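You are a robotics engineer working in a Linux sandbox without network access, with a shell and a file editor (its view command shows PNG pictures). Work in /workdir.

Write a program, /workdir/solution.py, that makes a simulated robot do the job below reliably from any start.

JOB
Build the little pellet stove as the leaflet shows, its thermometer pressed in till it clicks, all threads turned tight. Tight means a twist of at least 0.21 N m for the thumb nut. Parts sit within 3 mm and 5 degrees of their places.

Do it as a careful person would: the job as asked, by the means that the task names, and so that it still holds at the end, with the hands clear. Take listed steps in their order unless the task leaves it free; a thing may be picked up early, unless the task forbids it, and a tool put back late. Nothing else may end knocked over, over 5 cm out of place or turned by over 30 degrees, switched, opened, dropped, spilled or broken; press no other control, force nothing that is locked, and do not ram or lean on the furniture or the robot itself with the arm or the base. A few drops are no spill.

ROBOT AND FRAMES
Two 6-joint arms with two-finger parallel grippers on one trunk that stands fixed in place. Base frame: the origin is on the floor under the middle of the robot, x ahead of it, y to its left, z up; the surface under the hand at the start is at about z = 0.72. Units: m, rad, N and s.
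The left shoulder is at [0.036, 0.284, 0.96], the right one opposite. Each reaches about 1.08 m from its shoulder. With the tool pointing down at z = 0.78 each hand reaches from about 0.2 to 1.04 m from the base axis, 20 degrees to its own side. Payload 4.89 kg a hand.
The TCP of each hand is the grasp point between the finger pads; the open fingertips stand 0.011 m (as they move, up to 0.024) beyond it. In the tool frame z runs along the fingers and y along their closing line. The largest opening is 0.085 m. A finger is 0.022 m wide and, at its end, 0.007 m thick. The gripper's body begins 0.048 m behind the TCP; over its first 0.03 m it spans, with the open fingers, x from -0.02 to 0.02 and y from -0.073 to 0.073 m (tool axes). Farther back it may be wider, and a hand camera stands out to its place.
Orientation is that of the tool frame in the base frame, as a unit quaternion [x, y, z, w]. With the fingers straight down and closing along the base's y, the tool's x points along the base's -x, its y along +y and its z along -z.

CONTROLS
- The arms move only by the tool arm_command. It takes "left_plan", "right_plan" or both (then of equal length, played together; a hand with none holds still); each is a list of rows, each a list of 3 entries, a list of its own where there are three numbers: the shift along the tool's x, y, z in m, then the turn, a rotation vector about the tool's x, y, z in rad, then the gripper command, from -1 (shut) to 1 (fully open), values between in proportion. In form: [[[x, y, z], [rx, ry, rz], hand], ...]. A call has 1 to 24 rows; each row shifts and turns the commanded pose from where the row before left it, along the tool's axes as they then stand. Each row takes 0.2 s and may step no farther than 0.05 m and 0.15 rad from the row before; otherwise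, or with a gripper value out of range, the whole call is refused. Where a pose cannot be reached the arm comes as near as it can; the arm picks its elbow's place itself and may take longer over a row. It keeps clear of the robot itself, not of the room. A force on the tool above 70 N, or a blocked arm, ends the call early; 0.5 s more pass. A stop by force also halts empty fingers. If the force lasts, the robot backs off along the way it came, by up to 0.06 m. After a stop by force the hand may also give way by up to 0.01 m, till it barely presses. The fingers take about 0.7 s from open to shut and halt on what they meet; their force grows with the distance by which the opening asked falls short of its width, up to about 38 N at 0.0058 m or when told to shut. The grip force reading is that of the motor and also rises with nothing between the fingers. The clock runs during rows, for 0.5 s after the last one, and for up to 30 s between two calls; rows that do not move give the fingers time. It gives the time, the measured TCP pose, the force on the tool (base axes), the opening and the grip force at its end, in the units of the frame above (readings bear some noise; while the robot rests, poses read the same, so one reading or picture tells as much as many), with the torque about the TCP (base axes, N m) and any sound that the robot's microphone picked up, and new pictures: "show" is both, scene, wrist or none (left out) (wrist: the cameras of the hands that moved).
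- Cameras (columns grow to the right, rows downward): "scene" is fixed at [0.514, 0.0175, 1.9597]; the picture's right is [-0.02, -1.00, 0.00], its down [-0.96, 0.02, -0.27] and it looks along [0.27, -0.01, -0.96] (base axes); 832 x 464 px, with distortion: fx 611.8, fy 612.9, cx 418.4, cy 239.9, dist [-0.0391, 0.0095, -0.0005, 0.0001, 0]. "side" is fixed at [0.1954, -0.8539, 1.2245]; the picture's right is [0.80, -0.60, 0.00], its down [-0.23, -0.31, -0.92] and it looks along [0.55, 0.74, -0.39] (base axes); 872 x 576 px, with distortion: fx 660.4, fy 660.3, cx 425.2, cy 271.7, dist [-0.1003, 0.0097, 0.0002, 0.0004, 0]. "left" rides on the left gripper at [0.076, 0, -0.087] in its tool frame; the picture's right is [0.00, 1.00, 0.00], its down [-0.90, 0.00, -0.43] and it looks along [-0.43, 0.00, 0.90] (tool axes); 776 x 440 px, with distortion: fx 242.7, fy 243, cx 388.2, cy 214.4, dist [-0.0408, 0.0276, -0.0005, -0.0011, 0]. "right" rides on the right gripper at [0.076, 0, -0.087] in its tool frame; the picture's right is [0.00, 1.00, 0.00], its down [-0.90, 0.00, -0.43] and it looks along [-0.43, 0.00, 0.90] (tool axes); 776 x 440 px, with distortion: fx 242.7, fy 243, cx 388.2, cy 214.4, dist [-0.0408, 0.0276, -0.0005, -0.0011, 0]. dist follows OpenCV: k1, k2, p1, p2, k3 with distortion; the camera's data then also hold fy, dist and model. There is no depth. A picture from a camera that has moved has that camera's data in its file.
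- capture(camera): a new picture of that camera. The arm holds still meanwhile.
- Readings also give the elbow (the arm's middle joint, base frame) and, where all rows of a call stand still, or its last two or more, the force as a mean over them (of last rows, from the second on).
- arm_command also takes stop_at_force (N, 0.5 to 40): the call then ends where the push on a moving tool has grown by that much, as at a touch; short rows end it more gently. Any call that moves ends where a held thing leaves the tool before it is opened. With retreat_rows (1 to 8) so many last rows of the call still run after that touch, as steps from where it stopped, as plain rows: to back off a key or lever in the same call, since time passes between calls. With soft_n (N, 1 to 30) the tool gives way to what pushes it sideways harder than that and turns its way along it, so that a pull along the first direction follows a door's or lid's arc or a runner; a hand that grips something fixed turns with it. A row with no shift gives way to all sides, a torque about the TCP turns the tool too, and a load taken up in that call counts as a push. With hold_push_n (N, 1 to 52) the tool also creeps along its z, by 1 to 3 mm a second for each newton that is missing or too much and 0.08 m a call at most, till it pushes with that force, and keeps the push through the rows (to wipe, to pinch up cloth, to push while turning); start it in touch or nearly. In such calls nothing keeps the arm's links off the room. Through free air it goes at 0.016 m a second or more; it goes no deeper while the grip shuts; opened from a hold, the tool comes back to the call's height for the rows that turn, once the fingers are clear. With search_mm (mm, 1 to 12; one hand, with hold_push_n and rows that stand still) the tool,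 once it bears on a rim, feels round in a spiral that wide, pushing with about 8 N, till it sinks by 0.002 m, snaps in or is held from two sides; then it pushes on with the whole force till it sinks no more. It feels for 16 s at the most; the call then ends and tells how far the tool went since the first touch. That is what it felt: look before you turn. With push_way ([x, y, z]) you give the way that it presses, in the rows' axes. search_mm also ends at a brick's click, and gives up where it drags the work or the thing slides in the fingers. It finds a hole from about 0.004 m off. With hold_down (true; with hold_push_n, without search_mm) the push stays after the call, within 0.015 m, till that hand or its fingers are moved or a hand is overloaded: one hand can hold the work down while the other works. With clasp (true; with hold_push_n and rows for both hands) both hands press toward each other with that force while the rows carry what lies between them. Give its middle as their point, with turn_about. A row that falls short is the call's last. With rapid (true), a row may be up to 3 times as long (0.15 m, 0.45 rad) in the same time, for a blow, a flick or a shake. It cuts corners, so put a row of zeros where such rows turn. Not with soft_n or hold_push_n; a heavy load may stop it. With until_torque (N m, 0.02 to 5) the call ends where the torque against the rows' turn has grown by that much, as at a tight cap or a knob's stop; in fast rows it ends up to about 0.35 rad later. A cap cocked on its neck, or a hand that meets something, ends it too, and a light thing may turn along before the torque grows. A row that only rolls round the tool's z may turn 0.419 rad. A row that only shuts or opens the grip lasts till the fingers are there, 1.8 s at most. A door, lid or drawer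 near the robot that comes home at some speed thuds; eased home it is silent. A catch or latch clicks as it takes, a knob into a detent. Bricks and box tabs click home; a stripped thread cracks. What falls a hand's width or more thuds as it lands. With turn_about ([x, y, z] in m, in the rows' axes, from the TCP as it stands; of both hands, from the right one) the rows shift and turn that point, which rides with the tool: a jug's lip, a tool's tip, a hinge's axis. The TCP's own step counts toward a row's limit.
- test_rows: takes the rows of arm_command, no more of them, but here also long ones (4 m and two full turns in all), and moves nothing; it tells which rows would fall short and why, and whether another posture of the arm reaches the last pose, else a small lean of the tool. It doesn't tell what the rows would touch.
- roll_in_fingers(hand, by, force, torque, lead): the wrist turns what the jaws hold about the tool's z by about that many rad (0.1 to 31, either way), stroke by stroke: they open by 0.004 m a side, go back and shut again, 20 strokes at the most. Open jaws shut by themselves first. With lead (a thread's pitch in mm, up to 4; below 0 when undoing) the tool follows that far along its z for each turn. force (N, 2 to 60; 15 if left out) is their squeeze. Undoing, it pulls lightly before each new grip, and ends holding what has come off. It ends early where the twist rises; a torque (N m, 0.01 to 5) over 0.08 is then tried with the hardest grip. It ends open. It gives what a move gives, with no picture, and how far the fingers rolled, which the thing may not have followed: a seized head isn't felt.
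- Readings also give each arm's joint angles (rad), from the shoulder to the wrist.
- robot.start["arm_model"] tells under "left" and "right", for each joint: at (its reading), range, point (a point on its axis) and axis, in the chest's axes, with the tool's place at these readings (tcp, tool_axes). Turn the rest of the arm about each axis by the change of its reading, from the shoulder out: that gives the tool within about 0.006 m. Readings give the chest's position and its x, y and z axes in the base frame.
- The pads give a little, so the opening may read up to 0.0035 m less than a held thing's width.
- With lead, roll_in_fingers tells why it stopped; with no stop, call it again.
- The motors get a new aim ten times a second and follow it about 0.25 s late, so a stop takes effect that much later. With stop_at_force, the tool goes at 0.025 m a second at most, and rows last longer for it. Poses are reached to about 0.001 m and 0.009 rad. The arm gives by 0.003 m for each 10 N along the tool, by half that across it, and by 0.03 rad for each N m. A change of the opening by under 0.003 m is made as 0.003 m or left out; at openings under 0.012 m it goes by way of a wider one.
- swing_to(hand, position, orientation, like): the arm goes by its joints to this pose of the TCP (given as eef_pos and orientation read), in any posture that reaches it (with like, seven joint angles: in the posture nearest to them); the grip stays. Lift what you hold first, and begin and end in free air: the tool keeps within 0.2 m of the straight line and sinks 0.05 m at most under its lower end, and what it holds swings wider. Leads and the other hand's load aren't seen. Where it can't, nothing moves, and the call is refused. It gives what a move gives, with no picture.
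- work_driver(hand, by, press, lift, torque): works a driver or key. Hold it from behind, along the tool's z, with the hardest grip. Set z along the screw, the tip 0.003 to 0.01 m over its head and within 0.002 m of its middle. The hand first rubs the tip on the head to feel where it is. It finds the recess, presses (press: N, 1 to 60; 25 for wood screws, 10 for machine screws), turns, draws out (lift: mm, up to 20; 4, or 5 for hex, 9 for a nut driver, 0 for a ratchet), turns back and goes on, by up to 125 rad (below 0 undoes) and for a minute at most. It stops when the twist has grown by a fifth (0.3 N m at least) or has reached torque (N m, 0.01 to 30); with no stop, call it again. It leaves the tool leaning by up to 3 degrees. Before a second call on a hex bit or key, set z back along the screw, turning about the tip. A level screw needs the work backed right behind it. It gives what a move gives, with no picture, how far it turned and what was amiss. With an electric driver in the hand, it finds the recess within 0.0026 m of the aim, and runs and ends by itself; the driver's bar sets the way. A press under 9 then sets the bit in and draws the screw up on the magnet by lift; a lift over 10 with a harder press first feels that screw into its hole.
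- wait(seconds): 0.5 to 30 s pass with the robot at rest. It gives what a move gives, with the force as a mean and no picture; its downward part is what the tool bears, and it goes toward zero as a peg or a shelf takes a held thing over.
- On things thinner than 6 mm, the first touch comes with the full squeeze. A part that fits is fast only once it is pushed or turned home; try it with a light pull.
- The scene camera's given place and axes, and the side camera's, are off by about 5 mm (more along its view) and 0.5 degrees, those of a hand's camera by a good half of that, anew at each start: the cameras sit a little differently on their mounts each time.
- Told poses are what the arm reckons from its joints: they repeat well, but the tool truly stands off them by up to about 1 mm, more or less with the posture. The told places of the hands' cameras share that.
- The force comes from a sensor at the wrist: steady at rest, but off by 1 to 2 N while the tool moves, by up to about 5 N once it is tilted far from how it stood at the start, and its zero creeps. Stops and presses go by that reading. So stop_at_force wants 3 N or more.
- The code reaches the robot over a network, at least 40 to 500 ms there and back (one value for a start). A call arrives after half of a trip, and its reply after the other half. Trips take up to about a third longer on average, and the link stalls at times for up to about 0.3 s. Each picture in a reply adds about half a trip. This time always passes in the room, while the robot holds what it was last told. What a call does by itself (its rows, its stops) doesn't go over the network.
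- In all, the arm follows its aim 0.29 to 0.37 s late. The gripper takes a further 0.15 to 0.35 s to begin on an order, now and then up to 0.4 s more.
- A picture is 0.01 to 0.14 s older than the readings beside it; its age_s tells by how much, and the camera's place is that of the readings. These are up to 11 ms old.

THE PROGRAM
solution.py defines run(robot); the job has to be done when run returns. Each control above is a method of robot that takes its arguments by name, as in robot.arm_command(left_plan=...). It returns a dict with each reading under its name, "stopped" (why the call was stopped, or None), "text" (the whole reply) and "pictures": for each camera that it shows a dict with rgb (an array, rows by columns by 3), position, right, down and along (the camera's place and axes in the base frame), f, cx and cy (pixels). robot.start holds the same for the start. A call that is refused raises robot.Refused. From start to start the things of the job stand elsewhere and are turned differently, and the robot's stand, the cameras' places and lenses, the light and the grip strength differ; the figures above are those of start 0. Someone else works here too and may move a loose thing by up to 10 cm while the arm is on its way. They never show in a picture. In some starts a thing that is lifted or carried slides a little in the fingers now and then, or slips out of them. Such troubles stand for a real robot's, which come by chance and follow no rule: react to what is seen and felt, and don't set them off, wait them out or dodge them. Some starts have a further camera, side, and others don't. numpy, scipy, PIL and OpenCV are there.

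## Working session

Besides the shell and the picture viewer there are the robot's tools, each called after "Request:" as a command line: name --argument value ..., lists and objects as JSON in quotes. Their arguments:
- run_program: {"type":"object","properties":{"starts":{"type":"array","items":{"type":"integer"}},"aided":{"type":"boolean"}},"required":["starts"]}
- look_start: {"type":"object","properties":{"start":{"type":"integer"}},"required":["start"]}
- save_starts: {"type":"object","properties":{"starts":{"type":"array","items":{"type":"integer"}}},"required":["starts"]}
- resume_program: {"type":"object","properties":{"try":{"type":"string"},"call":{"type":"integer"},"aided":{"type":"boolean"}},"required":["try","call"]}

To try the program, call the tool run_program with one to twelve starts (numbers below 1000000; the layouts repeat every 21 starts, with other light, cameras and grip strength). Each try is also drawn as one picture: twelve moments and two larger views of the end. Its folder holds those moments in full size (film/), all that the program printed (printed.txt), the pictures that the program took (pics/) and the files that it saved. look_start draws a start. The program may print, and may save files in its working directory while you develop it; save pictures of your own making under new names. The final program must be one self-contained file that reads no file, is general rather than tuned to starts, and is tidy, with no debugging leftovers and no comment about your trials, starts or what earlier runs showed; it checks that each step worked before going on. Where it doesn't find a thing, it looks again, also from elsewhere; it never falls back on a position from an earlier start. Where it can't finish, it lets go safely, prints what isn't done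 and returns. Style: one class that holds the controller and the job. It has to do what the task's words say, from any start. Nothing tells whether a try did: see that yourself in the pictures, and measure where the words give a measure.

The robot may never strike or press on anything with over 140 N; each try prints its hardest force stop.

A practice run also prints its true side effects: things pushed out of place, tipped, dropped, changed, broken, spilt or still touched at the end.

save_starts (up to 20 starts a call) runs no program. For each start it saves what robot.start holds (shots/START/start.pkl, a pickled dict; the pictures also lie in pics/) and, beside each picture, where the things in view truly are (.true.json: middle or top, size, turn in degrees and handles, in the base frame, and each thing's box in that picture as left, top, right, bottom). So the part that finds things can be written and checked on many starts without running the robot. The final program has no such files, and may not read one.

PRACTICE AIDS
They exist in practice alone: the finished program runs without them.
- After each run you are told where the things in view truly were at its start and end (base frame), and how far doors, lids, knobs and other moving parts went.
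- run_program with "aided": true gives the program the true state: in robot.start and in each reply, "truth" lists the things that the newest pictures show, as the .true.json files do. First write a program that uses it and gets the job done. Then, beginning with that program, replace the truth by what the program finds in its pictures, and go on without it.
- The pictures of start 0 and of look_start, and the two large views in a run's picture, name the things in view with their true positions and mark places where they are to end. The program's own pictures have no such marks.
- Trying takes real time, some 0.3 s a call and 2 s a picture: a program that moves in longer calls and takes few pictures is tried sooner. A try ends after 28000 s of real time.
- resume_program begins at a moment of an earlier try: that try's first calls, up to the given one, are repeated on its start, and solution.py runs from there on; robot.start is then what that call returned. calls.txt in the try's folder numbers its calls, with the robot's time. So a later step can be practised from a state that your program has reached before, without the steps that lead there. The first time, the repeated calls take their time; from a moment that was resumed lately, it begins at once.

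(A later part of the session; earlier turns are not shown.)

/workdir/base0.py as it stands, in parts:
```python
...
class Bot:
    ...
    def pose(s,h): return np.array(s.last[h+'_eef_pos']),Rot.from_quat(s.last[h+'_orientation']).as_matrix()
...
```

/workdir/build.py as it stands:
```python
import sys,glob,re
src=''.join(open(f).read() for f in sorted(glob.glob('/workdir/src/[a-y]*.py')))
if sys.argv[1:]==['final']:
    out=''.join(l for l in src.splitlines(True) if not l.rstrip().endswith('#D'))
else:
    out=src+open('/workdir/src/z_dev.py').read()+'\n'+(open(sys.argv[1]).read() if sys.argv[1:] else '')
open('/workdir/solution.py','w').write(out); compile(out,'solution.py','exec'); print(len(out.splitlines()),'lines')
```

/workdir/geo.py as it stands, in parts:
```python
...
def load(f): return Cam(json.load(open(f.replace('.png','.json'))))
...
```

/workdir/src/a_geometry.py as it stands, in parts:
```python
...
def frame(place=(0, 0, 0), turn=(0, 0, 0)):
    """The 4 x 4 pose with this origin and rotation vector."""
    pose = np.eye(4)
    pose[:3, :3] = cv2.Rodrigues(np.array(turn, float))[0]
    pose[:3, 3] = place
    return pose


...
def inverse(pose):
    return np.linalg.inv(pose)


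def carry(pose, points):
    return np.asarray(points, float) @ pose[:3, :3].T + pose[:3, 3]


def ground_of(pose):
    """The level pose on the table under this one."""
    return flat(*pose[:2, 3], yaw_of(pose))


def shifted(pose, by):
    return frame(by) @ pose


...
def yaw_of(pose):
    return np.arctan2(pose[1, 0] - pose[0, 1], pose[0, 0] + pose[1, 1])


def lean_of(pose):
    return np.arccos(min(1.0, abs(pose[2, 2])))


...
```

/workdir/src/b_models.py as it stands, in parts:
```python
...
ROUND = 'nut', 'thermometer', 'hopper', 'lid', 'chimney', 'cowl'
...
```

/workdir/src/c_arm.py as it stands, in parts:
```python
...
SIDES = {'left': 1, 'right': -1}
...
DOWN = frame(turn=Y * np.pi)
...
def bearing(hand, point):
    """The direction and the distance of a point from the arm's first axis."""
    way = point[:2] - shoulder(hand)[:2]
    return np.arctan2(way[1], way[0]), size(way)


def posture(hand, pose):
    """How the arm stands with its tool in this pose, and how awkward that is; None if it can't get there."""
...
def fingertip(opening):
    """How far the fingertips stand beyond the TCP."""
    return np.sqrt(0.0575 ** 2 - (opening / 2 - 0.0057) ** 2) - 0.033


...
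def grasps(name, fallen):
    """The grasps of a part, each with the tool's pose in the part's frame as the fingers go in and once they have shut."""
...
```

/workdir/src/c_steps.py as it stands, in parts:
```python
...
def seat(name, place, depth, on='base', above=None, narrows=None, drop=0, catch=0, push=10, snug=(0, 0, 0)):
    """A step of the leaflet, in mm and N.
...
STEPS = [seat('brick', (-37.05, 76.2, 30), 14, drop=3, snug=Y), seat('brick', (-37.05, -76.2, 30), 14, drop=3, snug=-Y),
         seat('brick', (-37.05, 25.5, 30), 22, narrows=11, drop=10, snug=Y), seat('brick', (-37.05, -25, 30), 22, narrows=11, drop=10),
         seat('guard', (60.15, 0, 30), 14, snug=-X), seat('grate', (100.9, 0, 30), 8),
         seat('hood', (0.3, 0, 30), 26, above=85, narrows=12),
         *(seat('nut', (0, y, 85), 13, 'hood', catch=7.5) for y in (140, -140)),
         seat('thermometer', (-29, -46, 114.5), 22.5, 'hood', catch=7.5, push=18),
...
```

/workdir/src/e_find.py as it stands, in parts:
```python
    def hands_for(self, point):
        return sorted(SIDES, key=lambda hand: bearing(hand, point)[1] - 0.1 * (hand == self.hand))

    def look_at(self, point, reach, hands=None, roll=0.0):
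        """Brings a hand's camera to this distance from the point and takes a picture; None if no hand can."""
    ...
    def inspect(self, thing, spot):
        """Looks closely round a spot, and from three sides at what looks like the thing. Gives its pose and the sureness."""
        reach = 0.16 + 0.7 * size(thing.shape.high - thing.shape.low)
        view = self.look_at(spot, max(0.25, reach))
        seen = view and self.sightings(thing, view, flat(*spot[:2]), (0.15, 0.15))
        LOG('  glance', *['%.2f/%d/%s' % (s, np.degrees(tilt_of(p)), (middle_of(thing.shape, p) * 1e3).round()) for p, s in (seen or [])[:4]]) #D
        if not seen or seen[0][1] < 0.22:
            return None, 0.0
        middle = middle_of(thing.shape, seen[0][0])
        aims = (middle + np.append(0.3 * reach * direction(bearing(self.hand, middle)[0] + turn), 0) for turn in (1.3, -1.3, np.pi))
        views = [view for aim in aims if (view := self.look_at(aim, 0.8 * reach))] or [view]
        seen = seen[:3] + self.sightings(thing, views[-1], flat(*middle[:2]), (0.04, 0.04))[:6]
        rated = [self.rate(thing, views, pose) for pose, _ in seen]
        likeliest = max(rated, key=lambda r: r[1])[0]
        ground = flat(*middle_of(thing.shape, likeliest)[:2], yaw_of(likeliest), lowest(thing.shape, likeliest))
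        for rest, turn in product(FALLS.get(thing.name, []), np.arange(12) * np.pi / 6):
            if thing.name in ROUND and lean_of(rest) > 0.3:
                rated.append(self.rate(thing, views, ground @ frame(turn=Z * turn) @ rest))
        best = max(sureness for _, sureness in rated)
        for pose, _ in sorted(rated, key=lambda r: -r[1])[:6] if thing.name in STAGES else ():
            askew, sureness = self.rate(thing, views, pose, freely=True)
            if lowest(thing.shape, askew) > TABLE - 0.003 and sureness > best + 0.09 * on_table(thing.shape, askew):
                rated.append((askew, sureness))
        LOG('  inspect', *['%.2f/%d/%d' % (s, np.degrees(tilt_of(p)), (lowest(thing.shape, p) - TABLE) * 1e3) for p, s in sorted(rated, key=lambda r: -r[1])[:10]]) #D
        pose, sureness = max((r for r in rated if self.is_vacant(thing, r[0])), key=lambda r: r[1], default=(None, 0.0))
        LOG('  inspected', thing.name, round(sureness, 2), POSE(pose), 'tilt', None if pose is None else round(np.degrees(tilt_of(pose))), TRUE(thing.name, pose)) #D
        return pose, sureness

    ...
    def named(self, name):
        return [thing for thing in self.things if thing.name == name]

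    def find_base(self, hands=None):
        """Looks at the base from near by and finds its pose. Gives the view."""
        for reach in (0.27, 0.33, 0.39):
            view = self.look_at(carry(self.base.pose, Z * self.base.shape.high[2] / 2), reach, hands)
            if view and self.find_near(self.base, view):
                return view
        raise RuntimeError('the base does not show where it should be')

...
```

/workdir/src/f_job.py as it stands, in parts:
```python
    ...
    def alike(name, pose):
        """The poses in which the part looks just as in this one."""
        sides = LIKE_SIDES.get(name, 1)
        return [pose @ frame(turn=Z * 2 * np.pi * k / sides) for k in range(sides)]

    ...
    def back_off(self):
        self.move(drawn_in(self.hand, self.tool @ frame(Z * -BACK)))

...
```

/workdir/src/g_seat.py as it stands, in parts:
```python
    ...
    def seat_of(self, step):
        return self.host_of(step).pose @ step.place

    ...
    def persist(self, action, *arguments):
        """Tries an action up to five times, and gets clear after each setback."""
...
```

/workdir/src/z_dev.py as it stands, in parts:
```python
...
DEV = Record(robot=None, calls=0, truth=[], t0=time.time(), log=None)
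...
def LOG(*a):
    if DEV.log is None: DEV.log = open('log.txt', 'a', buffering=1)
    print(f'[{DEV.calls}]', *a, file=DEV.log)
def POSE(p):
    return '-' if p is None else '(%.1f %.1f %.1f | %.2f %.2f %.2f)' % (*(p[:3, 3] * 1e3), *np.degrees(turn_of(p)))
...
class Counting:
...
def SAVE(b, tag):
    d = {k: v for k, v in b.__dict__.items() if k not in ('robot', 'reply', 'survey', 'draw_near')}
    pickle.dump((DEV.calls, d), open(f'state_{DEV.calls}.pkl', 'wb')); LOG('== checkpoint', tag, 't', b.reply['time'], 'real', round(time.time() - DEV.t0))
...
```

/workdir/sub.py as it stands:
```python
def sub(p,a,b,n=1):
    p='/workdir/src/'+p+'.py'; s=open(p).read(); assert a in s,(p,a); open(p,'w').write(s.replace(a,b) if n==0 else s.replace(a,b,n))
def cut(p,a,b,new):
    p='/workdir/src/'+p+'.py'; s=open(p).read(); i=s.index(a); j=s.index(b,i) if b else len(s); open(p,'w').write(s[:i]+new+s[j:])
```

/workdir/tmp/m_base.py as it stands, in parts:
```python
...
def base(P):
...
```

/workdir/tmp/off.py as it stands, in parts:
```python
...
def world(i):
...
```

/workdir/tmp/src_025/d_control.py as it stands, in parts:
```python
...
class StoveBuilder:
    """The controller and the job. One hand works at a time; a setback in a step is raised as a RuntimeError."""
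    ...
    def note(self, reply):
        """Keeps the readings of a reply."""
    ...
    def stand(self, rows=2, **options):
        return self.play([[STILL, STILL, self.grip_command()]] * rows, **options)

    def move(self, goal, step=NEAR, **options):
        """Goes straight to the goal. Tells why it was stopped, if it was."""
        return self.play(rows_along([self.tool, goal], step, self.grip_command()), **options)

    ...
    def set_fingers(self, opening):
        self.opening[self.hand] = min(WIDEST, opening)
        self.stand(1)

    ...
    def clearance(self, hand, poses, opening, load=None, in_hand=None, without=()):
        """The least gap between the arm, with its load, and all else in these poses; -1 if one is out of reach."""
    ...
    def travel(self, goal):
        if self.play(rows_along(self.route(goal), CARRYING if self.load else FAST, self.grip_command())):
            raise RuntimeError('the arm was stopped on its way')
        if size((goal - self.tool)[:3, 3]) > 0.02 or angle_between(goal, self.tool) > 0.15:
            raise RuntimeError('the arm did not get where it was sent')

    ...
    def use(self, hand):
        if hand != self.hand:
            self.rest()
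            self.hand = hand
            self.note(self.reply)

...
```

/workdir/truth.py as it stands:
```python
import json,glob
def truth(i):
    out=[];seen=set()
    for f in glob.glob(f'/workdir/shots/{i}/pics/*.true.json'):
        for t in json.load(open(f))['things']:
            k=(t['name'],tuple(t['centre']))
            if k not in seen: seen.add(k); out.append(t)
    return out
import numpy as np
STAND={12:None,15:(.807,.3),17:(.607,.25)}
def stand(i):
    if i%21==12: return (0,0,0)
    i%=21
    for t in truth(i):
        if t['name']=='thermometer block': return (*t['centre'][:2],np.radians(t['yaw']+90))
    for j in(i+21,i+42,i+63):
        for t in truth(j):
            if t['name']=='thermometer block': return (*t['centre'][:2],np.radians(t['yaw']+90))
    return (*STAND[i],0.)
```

```bash
cd /workdir; python3 - <<'E'
from sub import *
sub('e_find',"views = [view for aim in aims if (view := self.look_at(aim, 0.8 * reach))] or [view]","views = list(filter(None, (self.look_at(aim, 0.8 * reach) for aim in aims))) or [view]")
E
cat > tmp/z3.py <<'E'
def TILT(b, tag):
    b.stand(1, show='wrist'); t = [t for t in DEV.truth if t['name'] == 'flame guard'][0]
    LOG('TILT', tag, t['tilt'], (carry(inverse(b.base.pose), t['centre']) * 1e3).round(1), 'F', b.force, 't', b.reply['time']); return t['tilt']
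class Exp(StoveBuilder):
    def release(self, opening):
        guard = self.load and self.load.name == 'guard'
        if guard: TILT(self, 'held')
        StoveBuilder.release(self, opening)
        if guard: TILT(self, 'released'); self.note(self.robot.wait(seconds=5)); TILT(self, 'waited')
    def set_guard(self, step):
        self.persist(self.bring, step); return TILT(self, 'backed off')
    def push(self, length, step):
        tips = frame((-0.147, 0, 0.0235), Y * -0.6) @ DOWN @ frame((0.011, 0, -fingertip(0.0)))
        start = self.base.pose @ frame(X * -0.015) @ tips
        self.use([h for h in self.hands_for(start[:3, 3]) if self.clearance(h, [start], 0.0) > 0.004][0])
        self.set_fingers(0.0); self.travel(start @ frame(Z * -0.04)); self.move(start, 0.005, stop_at_force=8)
        way = self.base.pose[:3, 0]; before = self.base.pose
        self.move(shifted(start, way * 0.012), 0.003)
        for k in range(2):
            self.move(shifted(self.tool, way * (length / 2 + 0.005)), step); TILT(self, f'pushing {step}')
        self.base.pose = ground_of(self.tool @ inverse(tips))
        self.move(shifted(self.tool, -0.02 * way), 0.005); self.back_off()
        g = self.named('guard')[0]; g.known = False
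        self.find_base(); g.known = True; g.pose = self.seat_of(STEPS[4])
        LOG('moved', POSE(inverse(before) @ self.base.pose)); return TILT(self, f'pushed {step}')
    def work(self):
        self.persist(self.survey); self.persist(self.draw_near); SAVE(self, 'near')
        upright = seat('guard', (60.15, 0, 30), 14)
        tilt = self.set_guard(upright)
        for step in (0.0003, 0.001, 0.002, 0.005):
            for _ in range(2):
                if tilt > 3: tilt = self.set_guard(STEPS[4])
            SAVE(self, 'set')
            tilt = self.push(0.025, step)
def run(robot):
    Exp(Counting(robot)).work()
E
python3 build.py tmp/z3.py
```

```text
2044 lines
```

Request:
run_program --starts '[47,29,40]' --aided true

```text
start 47: the program crashed; ended at 1631 s after 728 calls; force stops 0; side effects: ov base was pushed out of place; ov guard is still touched; picture: runs/031_start47/film.png
truly, at the start (base frame, m): fire brick middle [0.74, -0.07, 0.731], turned -89.0 degrees; fire brick middle [0.757, -0.146, 0.731], turned 90.0 degrees; fire brick middle [0.765, -0.237, 0.731], turned -97.0 degrees; fire brick middle [0.651, -0.351, 0.731], turned 66.0 degrees; flame guard middle [0.934, -0.233, 0.752], turned -87.0 degrees; stove front middle [0.986, -0.231, 0.775], turned -87.0 degrees; fire grate middle [0.815, -0.359, 0.738], turned 100.0 degrees; stove hood middle [0.915, 0.448, 0.786], turned 2.0 degrees; chimney pipe middle [0.594, 0.285, 0.77], turned -159.0 degrees; rain cowl middle [0.657, 0.497, 0.742], turned -42.0 degrees; pellet hopper middle [0.567, 0.564, 0.748], turned 89.0 degrees; hopper lid middle [0.697, 0.382, 0.734], turned -91.0 degrees; thumb nut middle [0.634, 0.382, 0.727], turned -169.0 degrees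; thumb nut middle [0.951, 0.648, 0.727], turned -150.0 degrees; stove thermometer middle [0.621, 0.214, 0.738], turned 51.0 degrees; thermometer block middle [0.707, 0.3, 0.736], turned -90.0 degrees
truly, at the end (base frame, m): fire brick middle [0.534, -0.147, 0.731], turned -149.0 degrees; fire brick middle [0.757, -0.146, 0.731], turned 90.0 degrees; fire brick middle [0.765, -0.237, 0.731], turned -97.0 degrees; fire brick middle [0.651, -0.351, 0.731], turned 66.0 degrees; flame guard middle [0.793, 0.106, 0.798], turned 91.0 degrees; stove front middle [0.985, -0.231, 0.775], turned -87.0 degrees; fire grate middle [0.815, -0.359, 0.738], turned 100.0 degrees; stove hood middle [0.915, 0.448, 0.786], turned 2.0 degrees; chimney pipe middle [0.594, 0.285, 0.77], turned -159.0 degrees; rain cowl middle [0.657, 0.497, 0.742], turned -42.0 degrees; pellet hopper middle [0.567, 0.564, 0.748], turned 89.0 degrees; hopper lid middle [0.697, 0.382, 0.734], turned -91.0 degrees; thumb nut middle [0.634, 0.382, 0.727], turned -169.0 degrees; thumb nut middle [0.951, 0.648, 0.727], turned -150.0 degrees; stove thermometer middle [0.707, 0.3, 0.747], turned 76.0 degrees; stove base middle [0.732, 0.106, 0.769], turned -89.0 degrees
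the guard does not go into its place; trying again
the guard does not go into its place; trying again
the guard does not go into its place; trying again
the guard does not go into its place; trying again
Traceback (most recent call last):
  File "solution.py", line 2044, in run
    Exp(Counting(robot)).work()
    ~~~~~~~~~~~~~~~~~~~~~~~~~^^
  File "solution.py", line 2040, in work
    if tilt > 3: tilt = self.set_guard(STEPS[4])
                        ~~~~~~~~~~~~~~^^^^^^^^^^
  File "solution.py", line 2019, in set_guard
    self.persist(self.bring, step); return TILT(self, 'backed off')
    ~~~~~~~~~~~~^^^^^^^^^^^^^^^^^^
  File "solution.py", line 1934, in persist
    return action(*arguments)
  File "solution.py", line 1884, in bring
    self.insert(step)
    ~~~~~~~~~~~^^^^^^
  File "solution.py", line 1811, in insert
    raise RuntimeError(f'the {step.name} does not go into its place')
RuntimeError: the guard does not go into its place

start 29: the program ran to its end; ended at 1455 s after 814 calls; force stops 0; side effects: ov base was pushed out of place; picture: runs/031_start29/film.png
truly, at the start (base frame, m): fire brick middle [0.881, -0.073, 0.731], turned -90.0 degrees; fire brick middle [0.864, -0.179, 0.731], turned -79.0 degrees; fire brick middle [0.876, -0.321, 0.731], turned 95.0 degrees; fire brick middle [0.665, -0.206, 0.731], turned 10.0 degrees; flame guard middle [1.003, -0.251, 0.752], turned -91.0 degrees; stove front middle [1.056, -0.253, 0.775], turned -91.0 degrees; fire grate middle [0.831, -0.457, 0.738], turned -71.0 degrees; stove hood middle [1.02, 0.464, 0.786], turned -87.0 degrees; chimney pipe middle [0.701, 0.498, 0.77], turned -4.0 degrees; rain cowl middle [0.697, 0.632, 0.742], turned -117.0 degrees; pellet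 hopper middle [0.815, 0.422, 0.748], turned -100.0 degrees; hopper lid middle [0.699, 0.284, 0.734], turned 111.0 degrees; thumb nut middle [0.75, 0.564, 0.727], turned 99.0 degrees; thumb nut middle [0.82, 0.529, 0.727], turned -163.0 degrees; stove thermometer middle [0.719, 0.382, 0.738], turned -98.0 degrees; thermometer block middle [0.807, 0.3, 0.736], turned -90.0 degrees
truly, at the end (base frame, m): fire brick middle [0.599, 0.342, 0.731], turned 0.0 degrees; fire brick middle [0.864, -0.179, 0.731], turned -79.0 degrees; fire brick middle [0.876, -0.321, 0.731], turned 95.0 degrees; fire brick middle [0.665, -0.206, 0.731], turned 10.0 degrees; flame guard middle [0.866, 0.088, 0.776], turned -89.0 degrees; stove front middle [1.042, -0.253, 0.775], turned -92.0 degrees; fire grate middle [0.831, -0.457, 0.738], turned -71.0 degrees; stove hood middle [1.02, 0.464, 0.786], turned -87.0 degrees; chimney pipe middle [0.701, 0.498, 0.77], turned -4.0 degrees; rain cowl middle [0.697, 0.632, 0.742], turned -117.0 degrees; pellet hopper middle [0.815, 0.422, 0.748], turned -100.0 degrees; hopper lid middle [0.699, 0.284, 0.734], turned 111.0 degrees; thumb nut middle [0.75, 0.564, 0.727], turned 99.0 degrees; thumb nut middle [0.82, 0.529, 0.727], turned -163.0 degrees; stove thermometer middle [0.719, 0.382, 0.738], turned -98.0 degrees; stove base middle [0.802, 0.086, 0.769], turned -89.0 degrees
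the guard does not go into its place; trying again
the guard does not go into its place; trying again
the guard does not go into its place; trying again
the guard does not go into its place; trying again

start 40: the program ran to its end; ended at 1438 s after 665 calls; force stops 0; side effects: ov base was pushed out of place; picture: runs/031_start40/film.png
truly, at the start (base frame, m): fire brick middle [0.644, 0.043, 0.731], turned 174.0 degrees; fire brick middle [0.741, -0.143, 0.731], turned -87.0 degrees; fire brick middle [0.785, -0.23, 0.731], turned -91.0 degrees; fire brick middle [0.784, -0.307, 0.731], turned -95.0 degrees; flame guard middle [0.974, -0.235, 0.752], turned -82.0 degrees; stove front middle [1.026, -0.227, 0.775], turned -82.0 degrees; fire grate middle [0.829, -0.426, 0.738], turned -139.0 degrees; stove hood middle [1.043, 0.496, 0.786], turned 97.0 degrees; chimney pipe middle [0.625, 0.514, 0.77], turned 12.0 degrees; rain cowl middle [0.819, 0.404, 0.742], turned -49.0 degrees; pellet hopper middle [0.72, 0.422, 0.748], turned -90.0 degrees; hopper lid middle [0.663, 0.244, 0.734], turned 11.0 degrees; thumb nut middle [0.708, 0.359, 0.727], turned -112.0 degrees; thumb nut middle [0.824, 0.609, 0.727], turned 28.0 degrees; stove thermometer middle [0.803, 0.54, 0.738], turned 123.0 degrees; thermometer block middle [0.757, 0.3, 0.736], turned -90.0 degrees
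truly, at the end (base frame, m): fire brick middle [0.577, -0.164, 0.731], turned 24.0 degrees; fire brick middle [0.741, -0.143, 0.731], turned -87.0 degrees; fire brick middle [0.785, -0.23, 0.731], turned -91.0 degrees; fire brick middle [0.784, -0.307, 0.731], turned -95.0 degrees; flame guard middle [0.852, 0.107, 0.783], turned -89.0 degrees; stove front middle [1.026, -0.227, 0.775], turned -81.0 degrees; fire grate middle [0.829, -0.426, 0.738], turned -139.0 degrees; stove hood middle [1.043, 0.496, 0.786], turned 97.0 degrees; chimney pipe middle [0.625, 0.514, 0.77], turned 12.0 degrees; rain cowl middle [0.819, 0.404, 0.742], turned -49.0 degrees; pellet hopper middle [0.72, 0.422, 0.748], turned -90.0 degrees; hopper lid middle [0.638, 0.315, 0.734], turned 11.0 degrees; thumb nut middle [0.708, 0.359, 0.727], turned -112.0 degrees; thumb nut middle [0.824, 0.609, 0.727], turned 28.0 degrees; stove thermometer middle [0.803, 0.54, 0.738], turned 123.0 degrees; stove base middle [0.792, 0.106, 0.769], turned -89.0 degrees
the guard does not go into its place; trying again
the guard does not go into its place; trying again
```

```bash
cd /workdir; for r in 47 29 40; do echo == $r; grep -E "TILT|before release|moved|SETBACK" runs/031_start$r/log.txt | cut -c1-130 | head -70; done
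```

```text
== 47
[60]   before release [-0.688  0.625  1.87 ] 0.3
[183]   before release [0.504 0.796 1.284] 0.2
[184] TILT held 0 [62.3 -0.2 56. ] F [ 0.3 -3.3  1.7] t 487.4
[186] TILT released 0 [62.3 -0.2 56. ] F [ 0.5 -0.4  0.4] t 491.0
[188] TILT waited 0 [62.3 -0.2 56. ] F [ 0.4 -0.4  0.6] t 498.6
[190] TILT backed off 0 [62.3 -0.2 56. ] F [ 0.4 -1.2 -0.2] t 503.0
[199] TILT pushing 0.0003 6 [63.3 -0.2 56. ] F [-29.9   1.   10.9] t 536.8
[203] TILT pushing 0.0003 6 [77.3 -0.4 56. ] F [-33.6  -1.4  12.8] t 553.8
[207] moved (19.0 -0.8 0.0 | 0.00 0.00 0.11)
[208] TILT pushed 0.0003 6 [58.3  0.3 56. ] F [-0.2 -0.6 -0.1] t 565.5
[237]   before release [0.061 0.241 1.504] 2.7
[238] TILT held 3 [59.7 -0.5 56. ] F [ 2.6 -0.6 -0.4] t 628.2
[240] TILT released 6 [58.7 -0.5 56. ] F [ 0.4 -0.7 -0.5] t 631.5
[242] TILT waited 6 [58.7 -0.5 56. ] F [ 0.4 -0.7 -0.4] t 639.0
[244] TILT backed off 6 [58.7 -0.5 56. ] F [ 0.1 -0.9 -0.8] t 643.3
[273]   before release [-0.183  0.113  1.631] 2.9
[274] TILT held 4 [59.3  0.4 56. ] F [ 4.4 -2.2 -0.4] t 708.2
[276] TILT released 6 [58.3  0.5 56. ] F [ 0.2 -0.6 -0.4] t 711.9
[278] TILT waited 6 [58.3  0.5 56. ] F [ 0.5 -0.5 -0.3] t 719.4
[280] TILT backed off 6 [58.3  0.5 56. ] F [ 0.2 -0.6 -0.7] t 723.6
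[286] TILT pushing 0.001 6 [65.3 -0.6 56. ] F [-24.1  -0.2   6. ] t 742.3
[288] TILT pushing 0.001 6 [81.3 -0.7 56. ] F [-27.5   0.4  10. ] t 748.9
[292] moved (22.5 -0.6 0.0 | 0.00 0.00 0.01)
[293] TILT pushed 0.001 6 [58.7 -0.1 56. ] F [ 0.3 -0.8 -0.2] t 761.0
[399]   before release [ 6.335 -2.145 13.699] 2.5
[476]   before release [1.589 0.376 7.028] 1.8
[495]   before release [-0.138  0.129  7.435] 2.4
[496] SETBACK the guard does not go into its place
[517]   before release [-0.35  -0.372  7.044] 2.4
[535]   before release [-0.487 -0.787  7.18 ] 2.4
[554]   before release [-0.57  -0.114  7.249] 2.4
[555] SETBACK the guard does not go into its place
[574]   before release [-0.31  -0.102  7.005] 2.7
[592]   before release [-0.171 -0.573  6.782] 2.5
[612]   before release [-0.439 -0.721  6.69 ] 2.7
[613] SETBACK the guard does not go into its place
[633]   before release [-0.547 -0.264  6.884] 2.5
[652]   before release [-0.396 -0.542  6.877] 2.5
[670]   before release [-0.155 -0.882  6.938] 2.5
[671] SETBACK the guard does not go into its place
[690]   before release [-0.099 -0.681  6.672] 2.4
[710]   before release [-0.277  0.419  6.769] 2.7
[727]   before release [0.025 0.447 6.706] 2.4
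[728] SETBACK the guard does not go into its place
== 29
[92] TILT held 4 [ 277.6 -344.7   32. ] F [1.1 0.5 0.1] t 254.4
[94] TILT released 3 [ 276.6 -344.7   32. ] F [-0.2  0.4  0.3] t 256.5
[96] TILT waited 3 [ 276.6 -344.7   32. ] F [-0.3  0.3  0. ] t 263.0
[196]   before release [0.622 2.321 1.902] 0.7
[197] TILT held 1 [60.   0.2 56. ] F [-0.9 -3.2  1.2] t 423.0
[199] TILT released 5 [58.  -0.8 56. ] F [-0.3 -0.2  0.2] t 425.6
[201] TILT waited 5 [58.  -0.8 56. ] F [-0.5 -0.1  0.1] t 432.0
[203] TILT backed off 6 [58.  -0.8 56. ] F [ 0.1  0.2 -0.1] t 435.2
[233]   before release [-0.262 -0.819  2.141] 2.8
[234] TILT held 3 [57.4 -1.2 56. ] F [ 4.3 -1.7 -1.5] t 488.9
[236] TILT released 3 [57.4 -1.2 56. ] F [ 0.9 -0.9 -0.6] t 491.0
[238] TILT waited 3 [57.4 -1.2 56. ] F [ 0.9 -0.9 -0.4] t 497.5
[240] TILT backed off 3 [57.4 -1.2 56. ] F [ 0.9 -1.  -0.9] t 500.6
[248] TILT pushing 0.0003 4 [62.3 -1.3 56. ] F [-28.   -0.1  10. ] t 525.7
[252] TILT pushing 0.0003 6 [80.3 -1.4 56. ] F [-25.8  -1.3  12.6] t 540.8
[256] moved (23.0 -0.7 0.0 | 0.00 0.00 -0.08)
[257] TILT pushed 0.0003 6 [57.4 -0.6 56. ] F [ 0.  -0.5 -0.2] t 550.2
[361]   before release [ 1.105 -0.281  7.033] 2.4
[380]   before release [-0.564  0.575  6.848] 2.2
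[397]   before release [-0.354 -0.003  8.534] 2.3
[398] SETBACK the guard does not go into its place
[419]   before release [-0.458 -0.504  8.725] 2.2
[444]   before release [-0.42  -1.942  2.984] 2.6
[445] TILT held 3 [57.3 -1.7 56. ] F [ 4.2 -0.4 -0.4] t 839.6
[447] TILT released 6 [57.3 -1.7 56. ] F [ 0.3 -0.6 -0.2] t 842.4
[449] TILT waited 6 [57.3 -1.7 56. ] F [ 0.5 -0.5  0.1] t 848.9
[451] TILT backed off 6 [57.3 -1.7 56. ] F [ 0.5 -0.7 -0.6] t 852.0
[480]   before release [-0.454 -1.249  3.563] 2.6
[500]   before release [0.447 0.135 3.484] 2.5
[519]   before release [-0.325  0.354  3.431] 2.8
[520] SETBACK the guard does not go into its place
[542]   before release [-0.276  0.     3.537] 2.5
[561]   before release [-0.013 -0.504  3.655] 2.7
[580]   before release [-0.093 -0.38   3.888] 2.3
[581] SETBACK the guard does not go into its place
[603]   before release [0.273 0.551 3.44 ] 2.7
[621]   before release [-0.314 -0.748  3.579] 2.3
[642]   before release [-0.305 -0.516  3.364] 2.6
[643] SETBACK the guard does not go into its place
[664]   before release [-0.198 -0.103  2.926] 2.6
[665] TILT held 3 [57.2 -0.5 56. ] F [ 0.1 -0.9  0.2] t 1187.0
[667] TILT released 6 [57.2 -0.5 56. ] F [-0.2 -0.8 -0.4] t 1189.7
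[669] TILT waited 6 [57.2 -0.5 56. ] F [-0.2 -0.9 -0.3] t 1196.2
[671] TILT backed off 6 [57.2 -0.5 56. ] F [ 0.3 -0.3 -0.5] t 1199.4
[677] TILT pushing 0.001 6 [63.2 -0.6 56. ] F [-25.    0.1   4.4] t 1214.8
[679] TILT pushing 0.001 6 [80.2 -0.8 56. ] F [-25.7   1.2   7. ] t 1220.4
[683] moved (22.7 -0.5 0.0 | 0.00 0.00 -0.00)
[684] TILT pushed 0.001 6 [57.5 -0.2 56. ] F [ 0.3 -0.4 -0.7] t 1229.9
[711]   before release [-0.356 -0.403  1.313] 2.9
[712] TILT held 3 [57.3 -0.4 56. ] F [ 3.3 -1.4 -2.5] t 1274.9
[714] TILT released 6 [57.3 -0.4 56. ] F [-0.2 -0.7 -0.7] t 1277.0
[716] TILT waited 6 [57.3 -0.4 56. ] F [-0.1 -0.6 -0.2] t 1283.5
[718] TILT backed off 6 [57.3 -0.4 56. ] F [-0.2 -1.  -0.5] t 1286.7
[746]   before release [-0.364  0.329  1.711] 2.4
[747] TILT held 3 [57.5 -0.5 56. ] F [ 1.4 -0.8 -2.8] t 1334.1
[749] TILT released 6 [57.5 -0.5 56. ] F [ 0.1 -0.5 -1.1] t 1336.2
[751] TILT waited 6 [57.5 -0.5 56. ] F [ 0.2 -0.6 -0.7] t 1342.7
[753] TILT backed off 6 [57.5 -0.5 56. ] F [ 0.5 -0.7 -0.5] t 1345.9
[759] TILT pushing 0.002 6 [62.5 -0.6 56. ] F [-28.3  -1.7   5.8] t 1359.5
[761] TILT pushing 0.002 6 [82.5 -0.8 56. ] F [-24.2   0.2   8.9] t 1363.3
[765] moved (25.1 -1.0 0.0 | 0.00 0.00 -0.01)
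[766] TILT pushed 0.002 6 [57.4  0.2 56. ] F [ 0.  -0.5 -0.9] t 1372.5
[794]   before release [-0.176  0.726  0.901] 2.3
[795] TILT held 2 [57.4  0.1 57. ] F [ 0.4 -1.4 -2.8] t 1418.7
[797] TILT released 2 [57.4  0.1 56. ] F [ 0.1 -1.2 -0.7] t 1420.8
[799] TILT waited 2 [57.4  0.1 56. ] F [ 0.1 -1.2 -0.5] t 1427.3
[801] TILT backed off 2 [57.4  0.1 56. ] F [ 0.2 -0.8 -0.9] t 1430.5
[807] TILT pushing 0.005 6 [67.4 -0.  56. ] F [-27.5  -0.9   5.4] t 1443.0
[809] TILT pushing 0.005 6 [84.4 -0.2 56. ] F [-27.1  -1.4   7.6] t 1445.7
[813] moved (23.6 -1.1 0.0 | 0.00 0.00 0.05)
== 40
[112]   before release [ 0.128 -0.816  1.708] 0.2
[113] TILT held 4 [59.1 -0.1 64. ] F [-1.1 -5.6  1.2] t 321.9
[115] TILT released 5 [57.1 -0.1 56. ] F [-1.  -0.3  0.1] t 325.5
[117] TILT waited 5 [57.1 -0.1 56. ] F [-0.8 -0.2 -0.1] t 332.5
[119] TILT backed off 5 [57.1 -0.1 56. ] F [-1.2 -0.4 -0.2] t 336.3
[227]   before release [-0.033  0.311  8.109] 2.9
[246]   before release [-0.429  0.663  6.275] 2.7
[265]   before release [-0.     0.57   5.702] 2.5
[266] SETBACK the guard does not go into its place
[286]   before release [0.357 0.506 4.053] 2.8
[317]   before release [-0.463 -1.135  3.573] 2.3
[337]   before release [-0.007 -0.264  3.152] 2.7
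[338] SETBACK the guard does not go into its place
[357]   before release [ 0.27  -0.738  1.312] 2.7
[358] TILT held 6 [58.5 -8.2 63. ] F [2.1 1.5 0.6] t 785.5
[360] TILT released 8 [57.5 -8.2 63. ] F [ 0.3  0.6 -0.3] t 788.3
[362] TILT waited 8 [57.5 -8.2 63. ] F [ 0.4  0.1 -0.2] t 795.3
[364] TILT backed off 8 [57.5 -8.2 63. ] F [ 0.3  0.3 -0.8] t 799.1
[393]   before release [ 0.156 -0.334  1.744] 2.5
[394] TILT held 5 [58.6 -3.3 64. ] F [2.3 1.3 0.1] t 857.3
[396] TILT released 8 [57.6 -3.3 63. ] F [ 0.1  0.4 -0.7] t 860.6
[398] TILT waited 8 [57.6 -3.3 63. ] F [ 0.   0.3 -0.7] t 867.7
[400] TILT backed off 8 [57.6 -3.3 63. ] F [-0.1  0.1 -0.6] t 871.5
[408] TILT pushing 0.0003 8 [64.6 -3.4 63. ] F [-21.2  -0.4   8.1] t 899.1
[412] TILT pushing 0.0003 8 [78.6 -3.6 63. ] F [-28.4   0.7  11.5] t 915.5
[416] moved (21.8 -0.3 0.0 | 0.00 0.00 0.18)
[417] TILT pushed 0.0003 8 [56.8 -3.4 63. ] F [-0.8 -0.1 -0.4] t 926.7
[443]   before release [-0.017  0.088  0.041] 2.8
[444] TILT held 5 [57.7 -0.9 64. ] F [ 2.1  1.2 -0.7] t 978.1
[446] TILT released 6 [57.7 -0.9 63. ] F [-0.1  0.7 -0.3] t 980.7
[448] TILT waited 6 [57.7 -0.9 63. ] F [ 0.2  0.6 -0.1] t 987.7
[450] TILT backed off 6 [57.7 -0.9 63. ] F [ 0.2  0.  -0.9] t 991.7
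[478]   before release [ 0.324 -0.623 -0.431] 3.0
[479] TILT held 6 [58.  -0.7 63. ] F [ 3.5 -0.6 -1.4] t 1048.1
[481] TILT released 8 [57.  -0.7 63. ] F [ 0.3  0.1 -0.6] t 1050.8
[483] TILT waited 8 [57.  -0.7 63. ] F [ 0.1 -0.3 -0.2] t 1057.9
[485] TILT backed off 8 [57.  -0.7 63. ] F [ 0.   0.4 -0.9] t 1061.7
[491] TILT pushing 0.001 8 [64.  -0.8 63. ] F [-23.1   0.4   4.6] t 1079.2
[493] TILT pushing 0.001 8 [79. -1. 63.] F [-28.7  -0.9   6.6] t 1085.5
[497] moved (21.9 0.4 0.0 | 0.00 0.00 0.10)
[498] TILT pushed 0.001 8 [57.1 -1.5 63. ] F [-0.5 -0.1 -0.4] t 1096.2
[525]   before release [-0.19  -0.087  0.354] 2.6
[526] TILT held 5 [57.8 -1.  63. ] F [ 3.2 -0.3 -2. ] t 1149.3
[528] TILT released 8 [56.8  0.1 63. ] F [ 0.2  0.4 -0.5] t 1152.8
[530] TILT waited 8 [56.8  0.1 63. ] F [ 0.   1.  -0.4] t 1159.9
[532] TILT backed off 8 [56.8  0.1 63. ] F [-0.1  0.3 -0.7] t 1163.7
[561]   before release [ 0.246 -0.209  0.246] 3.1
[562] TILT held 6 [58.  -1.2 63. ] F [ 2.7  1.2 -0.8] t 1222.1
[564] TILT released 5 [58.  -1.2 63. ] F [-0.2  0.2 -0.1] t 1225.1
[566] TILT waited 5 [58.  -1.2 63. ] F [0.  0.5 0.1] t 1232.0
[568] TILT backed off 5 [58.  -1.2 63. ] F [ 0.   0.  -0.5] t 1235.9
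[574] TILT pushing 0.002 8 [65.  -1.3 63. ] F [-24.7   1.3   6.8] t 1251.5
[576] TILT pushing 0.002 8 [82.  -0.5 63. ] F [-25.2  -0.6   9.2] t 1255.9
[580] moved (24.9 -0.5 0.0 | 0.00 0.00 0.11)
[581] TILT pushed 0.002 8 [57.1 -0.2 63. ] F [-0.5  0.4 -0.1] t 1266.8
[610]   before release [ 0.16   0.04  -0.328] 2.7
[611] TILT held 5 [57.9 -0.8 64. ] F [ 2.3  1.5 -0.7] t 1323.9
[613] TILT released 8 [56.9 -0.8 63. ] F [ 0.4 -0.2  0.1] t 1327.5
[615] TILT waited 8 [56.9 -0.8 63. ] F [ 0.1 -0.4 -0.3] t 1334.5
[617] TILT backed off 8 [56.9 -0.8 63. ] F [-0.2  0.4 -1. ] t 1338.3
[645]   before release [-0.07   0.553 -0.28 ] 2.6
[646] TILT held 5 [57.9 -0.  63. ] F [ 2.7  1.1 -0.9] t 1395.0
[648] TILT released 5 [57.9 -0.  63. ] F [-0.1  0.1 -0.5] t 1397.8
[650] TILT waited 5 [57.9 -0.  63. ] F [-0.2  0.1 -0.3] t 1404.9
[652] TILT backed off 5 [57.9 -0.  63. ] F [ 0.2  0.2 -0.7] t 1408.8
[658] TILT pushing 0.005 8 [63.9 -0.1 63. ] F [-25.2  -0.1   6.1] t 1423.5
[660] TILT pushing 0.005 8 [81.9 -0.4 63. ] F [-24.    0.2   5.8] t 1426.9
[664] moved (24.2 -0.6 0.0 | 0.00 0.00 0.17)
[665] TILT pushed 0.005 8 [57.7 -0.  63. ] F [-0.1  0.3 -1.1] t 1438.0
```

```bash
cd /workdir; cat > tmp/t10.py <<'E'
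exec(open('/workdir/tmp/off.py').read())
def minlean(b,step,base,hand):
    best=None
    for goal in ([base@step.place] if step.name=='thermometer' else b.alike(step.name,base@step.place)[::1 if step.name not in ROUND else 24]):
        for g in sorted(grasps(step.name,False),key=lambda g:lean_of(g.held)):
            l=np.degrees(lean_of(g.held))
            if best is not None and l>=best: break
            if all((a:=posture(hand,shifted(goal@g.held,Z*h))) and a.elbow>0.3 for h in (0,step.above)): best=l
    return '--' if best is None else '%2d'%round(best)
print('      base        ',' '.join('%-5s'%s.name[:5] for s in STEPS[4:]))
for i in range(21):
    b=world(i); home=b.base.pose
    for d in (0,.044):
        base=home@frame(X*-d)
        print('%2d'%i,(base[:2,3]*1e3).round(),round(np.degrees(yaw_of(base))),'\t',' '.join(minlean(b,s,base,'left')+'/'+minlean(b,s,base,'right') for s in STEPS[4:]), 'rack', [round(bearing(h,b.named('guard')[0].pose[:3,3])[1],2) for h in SIDES] if d and b.named('guard') else '')
E
./py tmp/t10.py
```

```text
      base         guard grate hood  nut   nut   therm front hoppe lid   chimn cowl 
 0 [884.  30.] 0 	 30/37 23/30 15/23  0/30 23/ 0  8/ 8  0/ 0 30/37 30/37  0/ 0  0/ 0 rack 
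 0 [839.  30.] 0 	  0/15  8/15  8/15  0/23 15/ 0  0/ 0  0/ 0 23/23 23/30  0/ 0  0/ 0 rack [np.float64(1.18), np.float64(0.91)]
 1 [934. 130.] 0 	 --/-- 23/-- 15/52  0/-- 23/15  8/23  0/ 8 30/-- 30/--  0/23  0/23 rack 
 1 [890. 130.] 0 	 15/-- 15/52  8/37  0/53  8/ 8  0/15  0/ 0 23/60 23/53  0/15  0/15 rack [np.float64(1.12), np.float64(0.96)]
 2 [833.  80.] 0 	  0/23  8/23  0/15  0/30  8/ 0  0/ 0  0/ 0 15/30 15/30  0/ 0  0/ 0 rack 
 2 [789.  80.] 0 	  0/ 0  0/ 8  0/ 8  0/15  0/ 0  0/ 0  0/ 0  8/23  8/23  0/ 0  0/ 0 rack [np.float64(1.1), np.float64(0.87)]
 3 [884.  30.] 0 	 30/37 23/30 15/23  0/30 23/ 0  8/ 8  0/ 0 30/37 30/37  0/ 0  0/ 0 rack 
 3 [839.  30.] 0 	  0/15  8/15  8/15  0/23 15/ 0  0/ 0  0/ 0 23/23 23/30  0/ 0  0/ 0 rack [np.float64(1.13), np.float64(0.9)]
 4 [884.  30.] 0 	 30/37 23/30 15/23  0/30 23/ 0  8/ 8  0/ 0 30/37 30/37  0/ 0  0/ 0 rack 
 4 [839.  30.] 0 	  0/15  8/15  8/15  0/23 15/ 0  0/ 0  0/ 0 23/23 23/30  0/ 0  0/ 0 rack [np.float64(1.13), np.float64(0.92)]
 5 [833. 130.] 0 	  0/30  0/30  0/23  0/37  0/ 0  0/ 8  0/ 0  8/37 15/37  0/ 8  0/ 8 rack 
 5 [789. 130.] 0 	  0/ 8  0/15  0/15  0/30  0/ 0  0/ 0  0/ 0  0/30  0/30  0/ 0  0/ 0 rack [np.float64(1.09), np.float64(0.9)]
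 6 [884.  30.] 0 	 30/37 23/30 15/23  0/30 23/ 0  8/ 8  0/ 0 30/37 30/37  0/ 0  0/ 0 rack 
 6 [839.  30.] 0 	  0/15  8/15  8/15  0/23 15/ 0  0/ 0  0/ 0 23/23 23/30  0/ 0  0/ 0 rack [np.float64(1.17), np.float64(0.9)]
 7 [833. -20.] 0 	  8/ 0 15/ 8  8/ 8  0/15 15/ 0  0/ 0  0/ 0 23/23 23/23  0/ 0  0/ 0 rack 
 7 [789. -20.] 0 	  0/ 0  8/ 0  0/ 0  0/ 8  8/ 0  0/ 0  0/ 0 15/ 8 15/15  0/ 0  0/ 0 rack [np.float64(1.1), np.float64(0.86)]
 8 [934. 130.] 0 	 --/-- 23/-- 15/52  0/-- 23/15  8/23  0/ 8 30/-- 30/--  0/23  0/23 rack 
 8 [890. 130.] 0 	 15/-- 15/52  8/37  0/53  8/ 8  0/15  0/ 0 23/60 23/53  0/15  0/15 rack [np.float64(1.16), np.float64(0.96)]
 9 [833.  30.] 0 	  0/ 8  8/15  0/ 8  0/23  8/ 0  0/ 0  0/ 0 15/23 23/23  0/ 0  0/ 0 rack 
 9 [789.  30.] 0 	  0/ 0  0/ 8  0/ 0  0/ 8  0/ 0  0/ 0  0/ 0  8/15  8/15  0/ 0  0/ 0 rack [np.float64(1.12), np.float64(0.87)]
10 [884.  30.] 0 	 30/37 23/30 15/23  0/30 23/ 0  8/ 8  0/ 0 30/37 30/37  0/ 0  0/ 0 rack 
10 [839.  30.] 0 	  0/15  8/15  8/15  0/23 15/ 0  0/ 0  0/ 0 23/23 23/30  0/ 0  0/ 0 rack [np.float64(1.14), np.float64(0.93)]
11 [884.  80.] 0 	 15/52 15/37  8/30  0/37 15/ 0  0/ 8  0/ 0 23/45 23/45  0/ 8  0/ 8 rack 
11 [839.  80.] 0 	  0/23  8/23  0/15  0/30  8/ 0  0/ 0  0/ 0 15/30 15/30  0/ 0  0/ 0 rack [np.float64(1.16), np.float64(0.94)]
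12 [ 580. -600.] -46 	 --/ 0 --/ 0 --/ 0 --/ 0 --/ 0 --/ 0 30/ 0 --/ 0 --/ 0 52/ 0 52/ 0 rack 
12 [ 549. -568.] -46 	 --/ 0 --/ 0 --/ 0 45/ 0 --/ 0 60/ 0 15/ 0 --/ 0 --/ 0 37/ 0 37/ 0 rack [np.float64(1.38), np.float64(0.6)]
13 [884.  80.] 0 	 15/52 15/37  8/30  0/37 15/ 0  0/ 8  0/ 0 23/45 23/45  0/ 8  0/ 8 rack 
13 [839.  80.] 0 	  0/23  8/23  0/15  0/30  8/ 0  0/ 0  0/ 0 15/30 15/30  0/ 0  0/ 0 rack [np.float64(1.13), np.float64(0.91)]
14 [884.  80.] 0 	 15/52 15/37  8/30  0/37 15/ 0  0/ 8  0/ 0 23/45 23/45  0/ 8  0/ 8 rack 
14 [839.  80.] 0 	  0/23  8/23  0/15  0/30  8/ 0  0/ 0  0/ 0 15/30 15/30  0/ 0  0/ 0 rack [np.float64(1.14), np.float64(0.91)]
15 [934. 130.] 0 	 --/-- 23/-- 15/52  0/-- 23/15  8/23  0/ 8 30/-- 30/--  0/23  0/23 rack 
15 [890. 130.] 0 	 15/-- 15/52  8/37  0/53  8/ 8  0/15  0/ 0 23/60 23/53  0/15  0/15 rack [np.float64(1.14), np.float64(0.99)]
16 [884.  80.] 0 	 15/52 15/37  8/30  0/37 15/ 0  0/ 8  0/ 0 23/45 23/45  0/ 8  0/ 8 rack 
16 [839.  80.] 0 	  0/23  8/23  0/15  0/30  8/ 0  0/ 0  0/ 0 15/30 15/30  0/ 0  0/ 0 rack [np.float64(1.12), np.float64(0.94)]
17 [734.  80.] 0 	  0/ 0  0/ 0  0/ 0  0/ 8  0/ 0  0/ 0  0/ 0  0/ 8  0/15  0/ 0  0/ 0 rack 
17 [690.  80.] 0 	  0/ 0  0/ 0  0/ 0  0/ 0  0/ 0  0/ 0  0/ 0  0/ 0  0/ 8  0/ 0  0/ 0 rack [np.float64(0.99), np.float64(0.81)]
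18 [833.  80.] 0 	  0/23  8/23  0/15  0/30  8/ 0  0/ 0  0/ 0 15/30 15/30  0/ 0  0/ 0 rack 
18 [789.  80.] 0 	  0/ 0  0/ 8  0/ 8  0/15  0/ 0  0/ 0  0/ 0  8/23  8/23  0/ 0  0/ 0 rack [np.float64(1.1), np.float64(0.86)]
19 [884. 130.] 0 	  8/-- 15/45  8/37  0/52  8/ 8  0/15  0/ 0 23/53 23/52  0/15  0/15 rack 
19 [839. 130.] 0 	  0/30  0/30  0/23  0/37  0/ 0  0/ 8  0/ 0 15/37 15/37  0/ 8  0/ 8 rack [np.float64(1.13), np.float64(0.93)]
20 [884. 130.] 0 	  8/-- 15/45  8/37  0/52  8/ 8  0/15  0/ 0 23/53 23/52  0/15  0/15 rack 
20 [839. 130.] 0 	  0/30  0/30  0/23  0/37  0/ 0  0/ 8  0/ 0 15/37 15/37  0/ 8  0/ 8 rack [np.float64(1.11), np.float64(0.93)]
```

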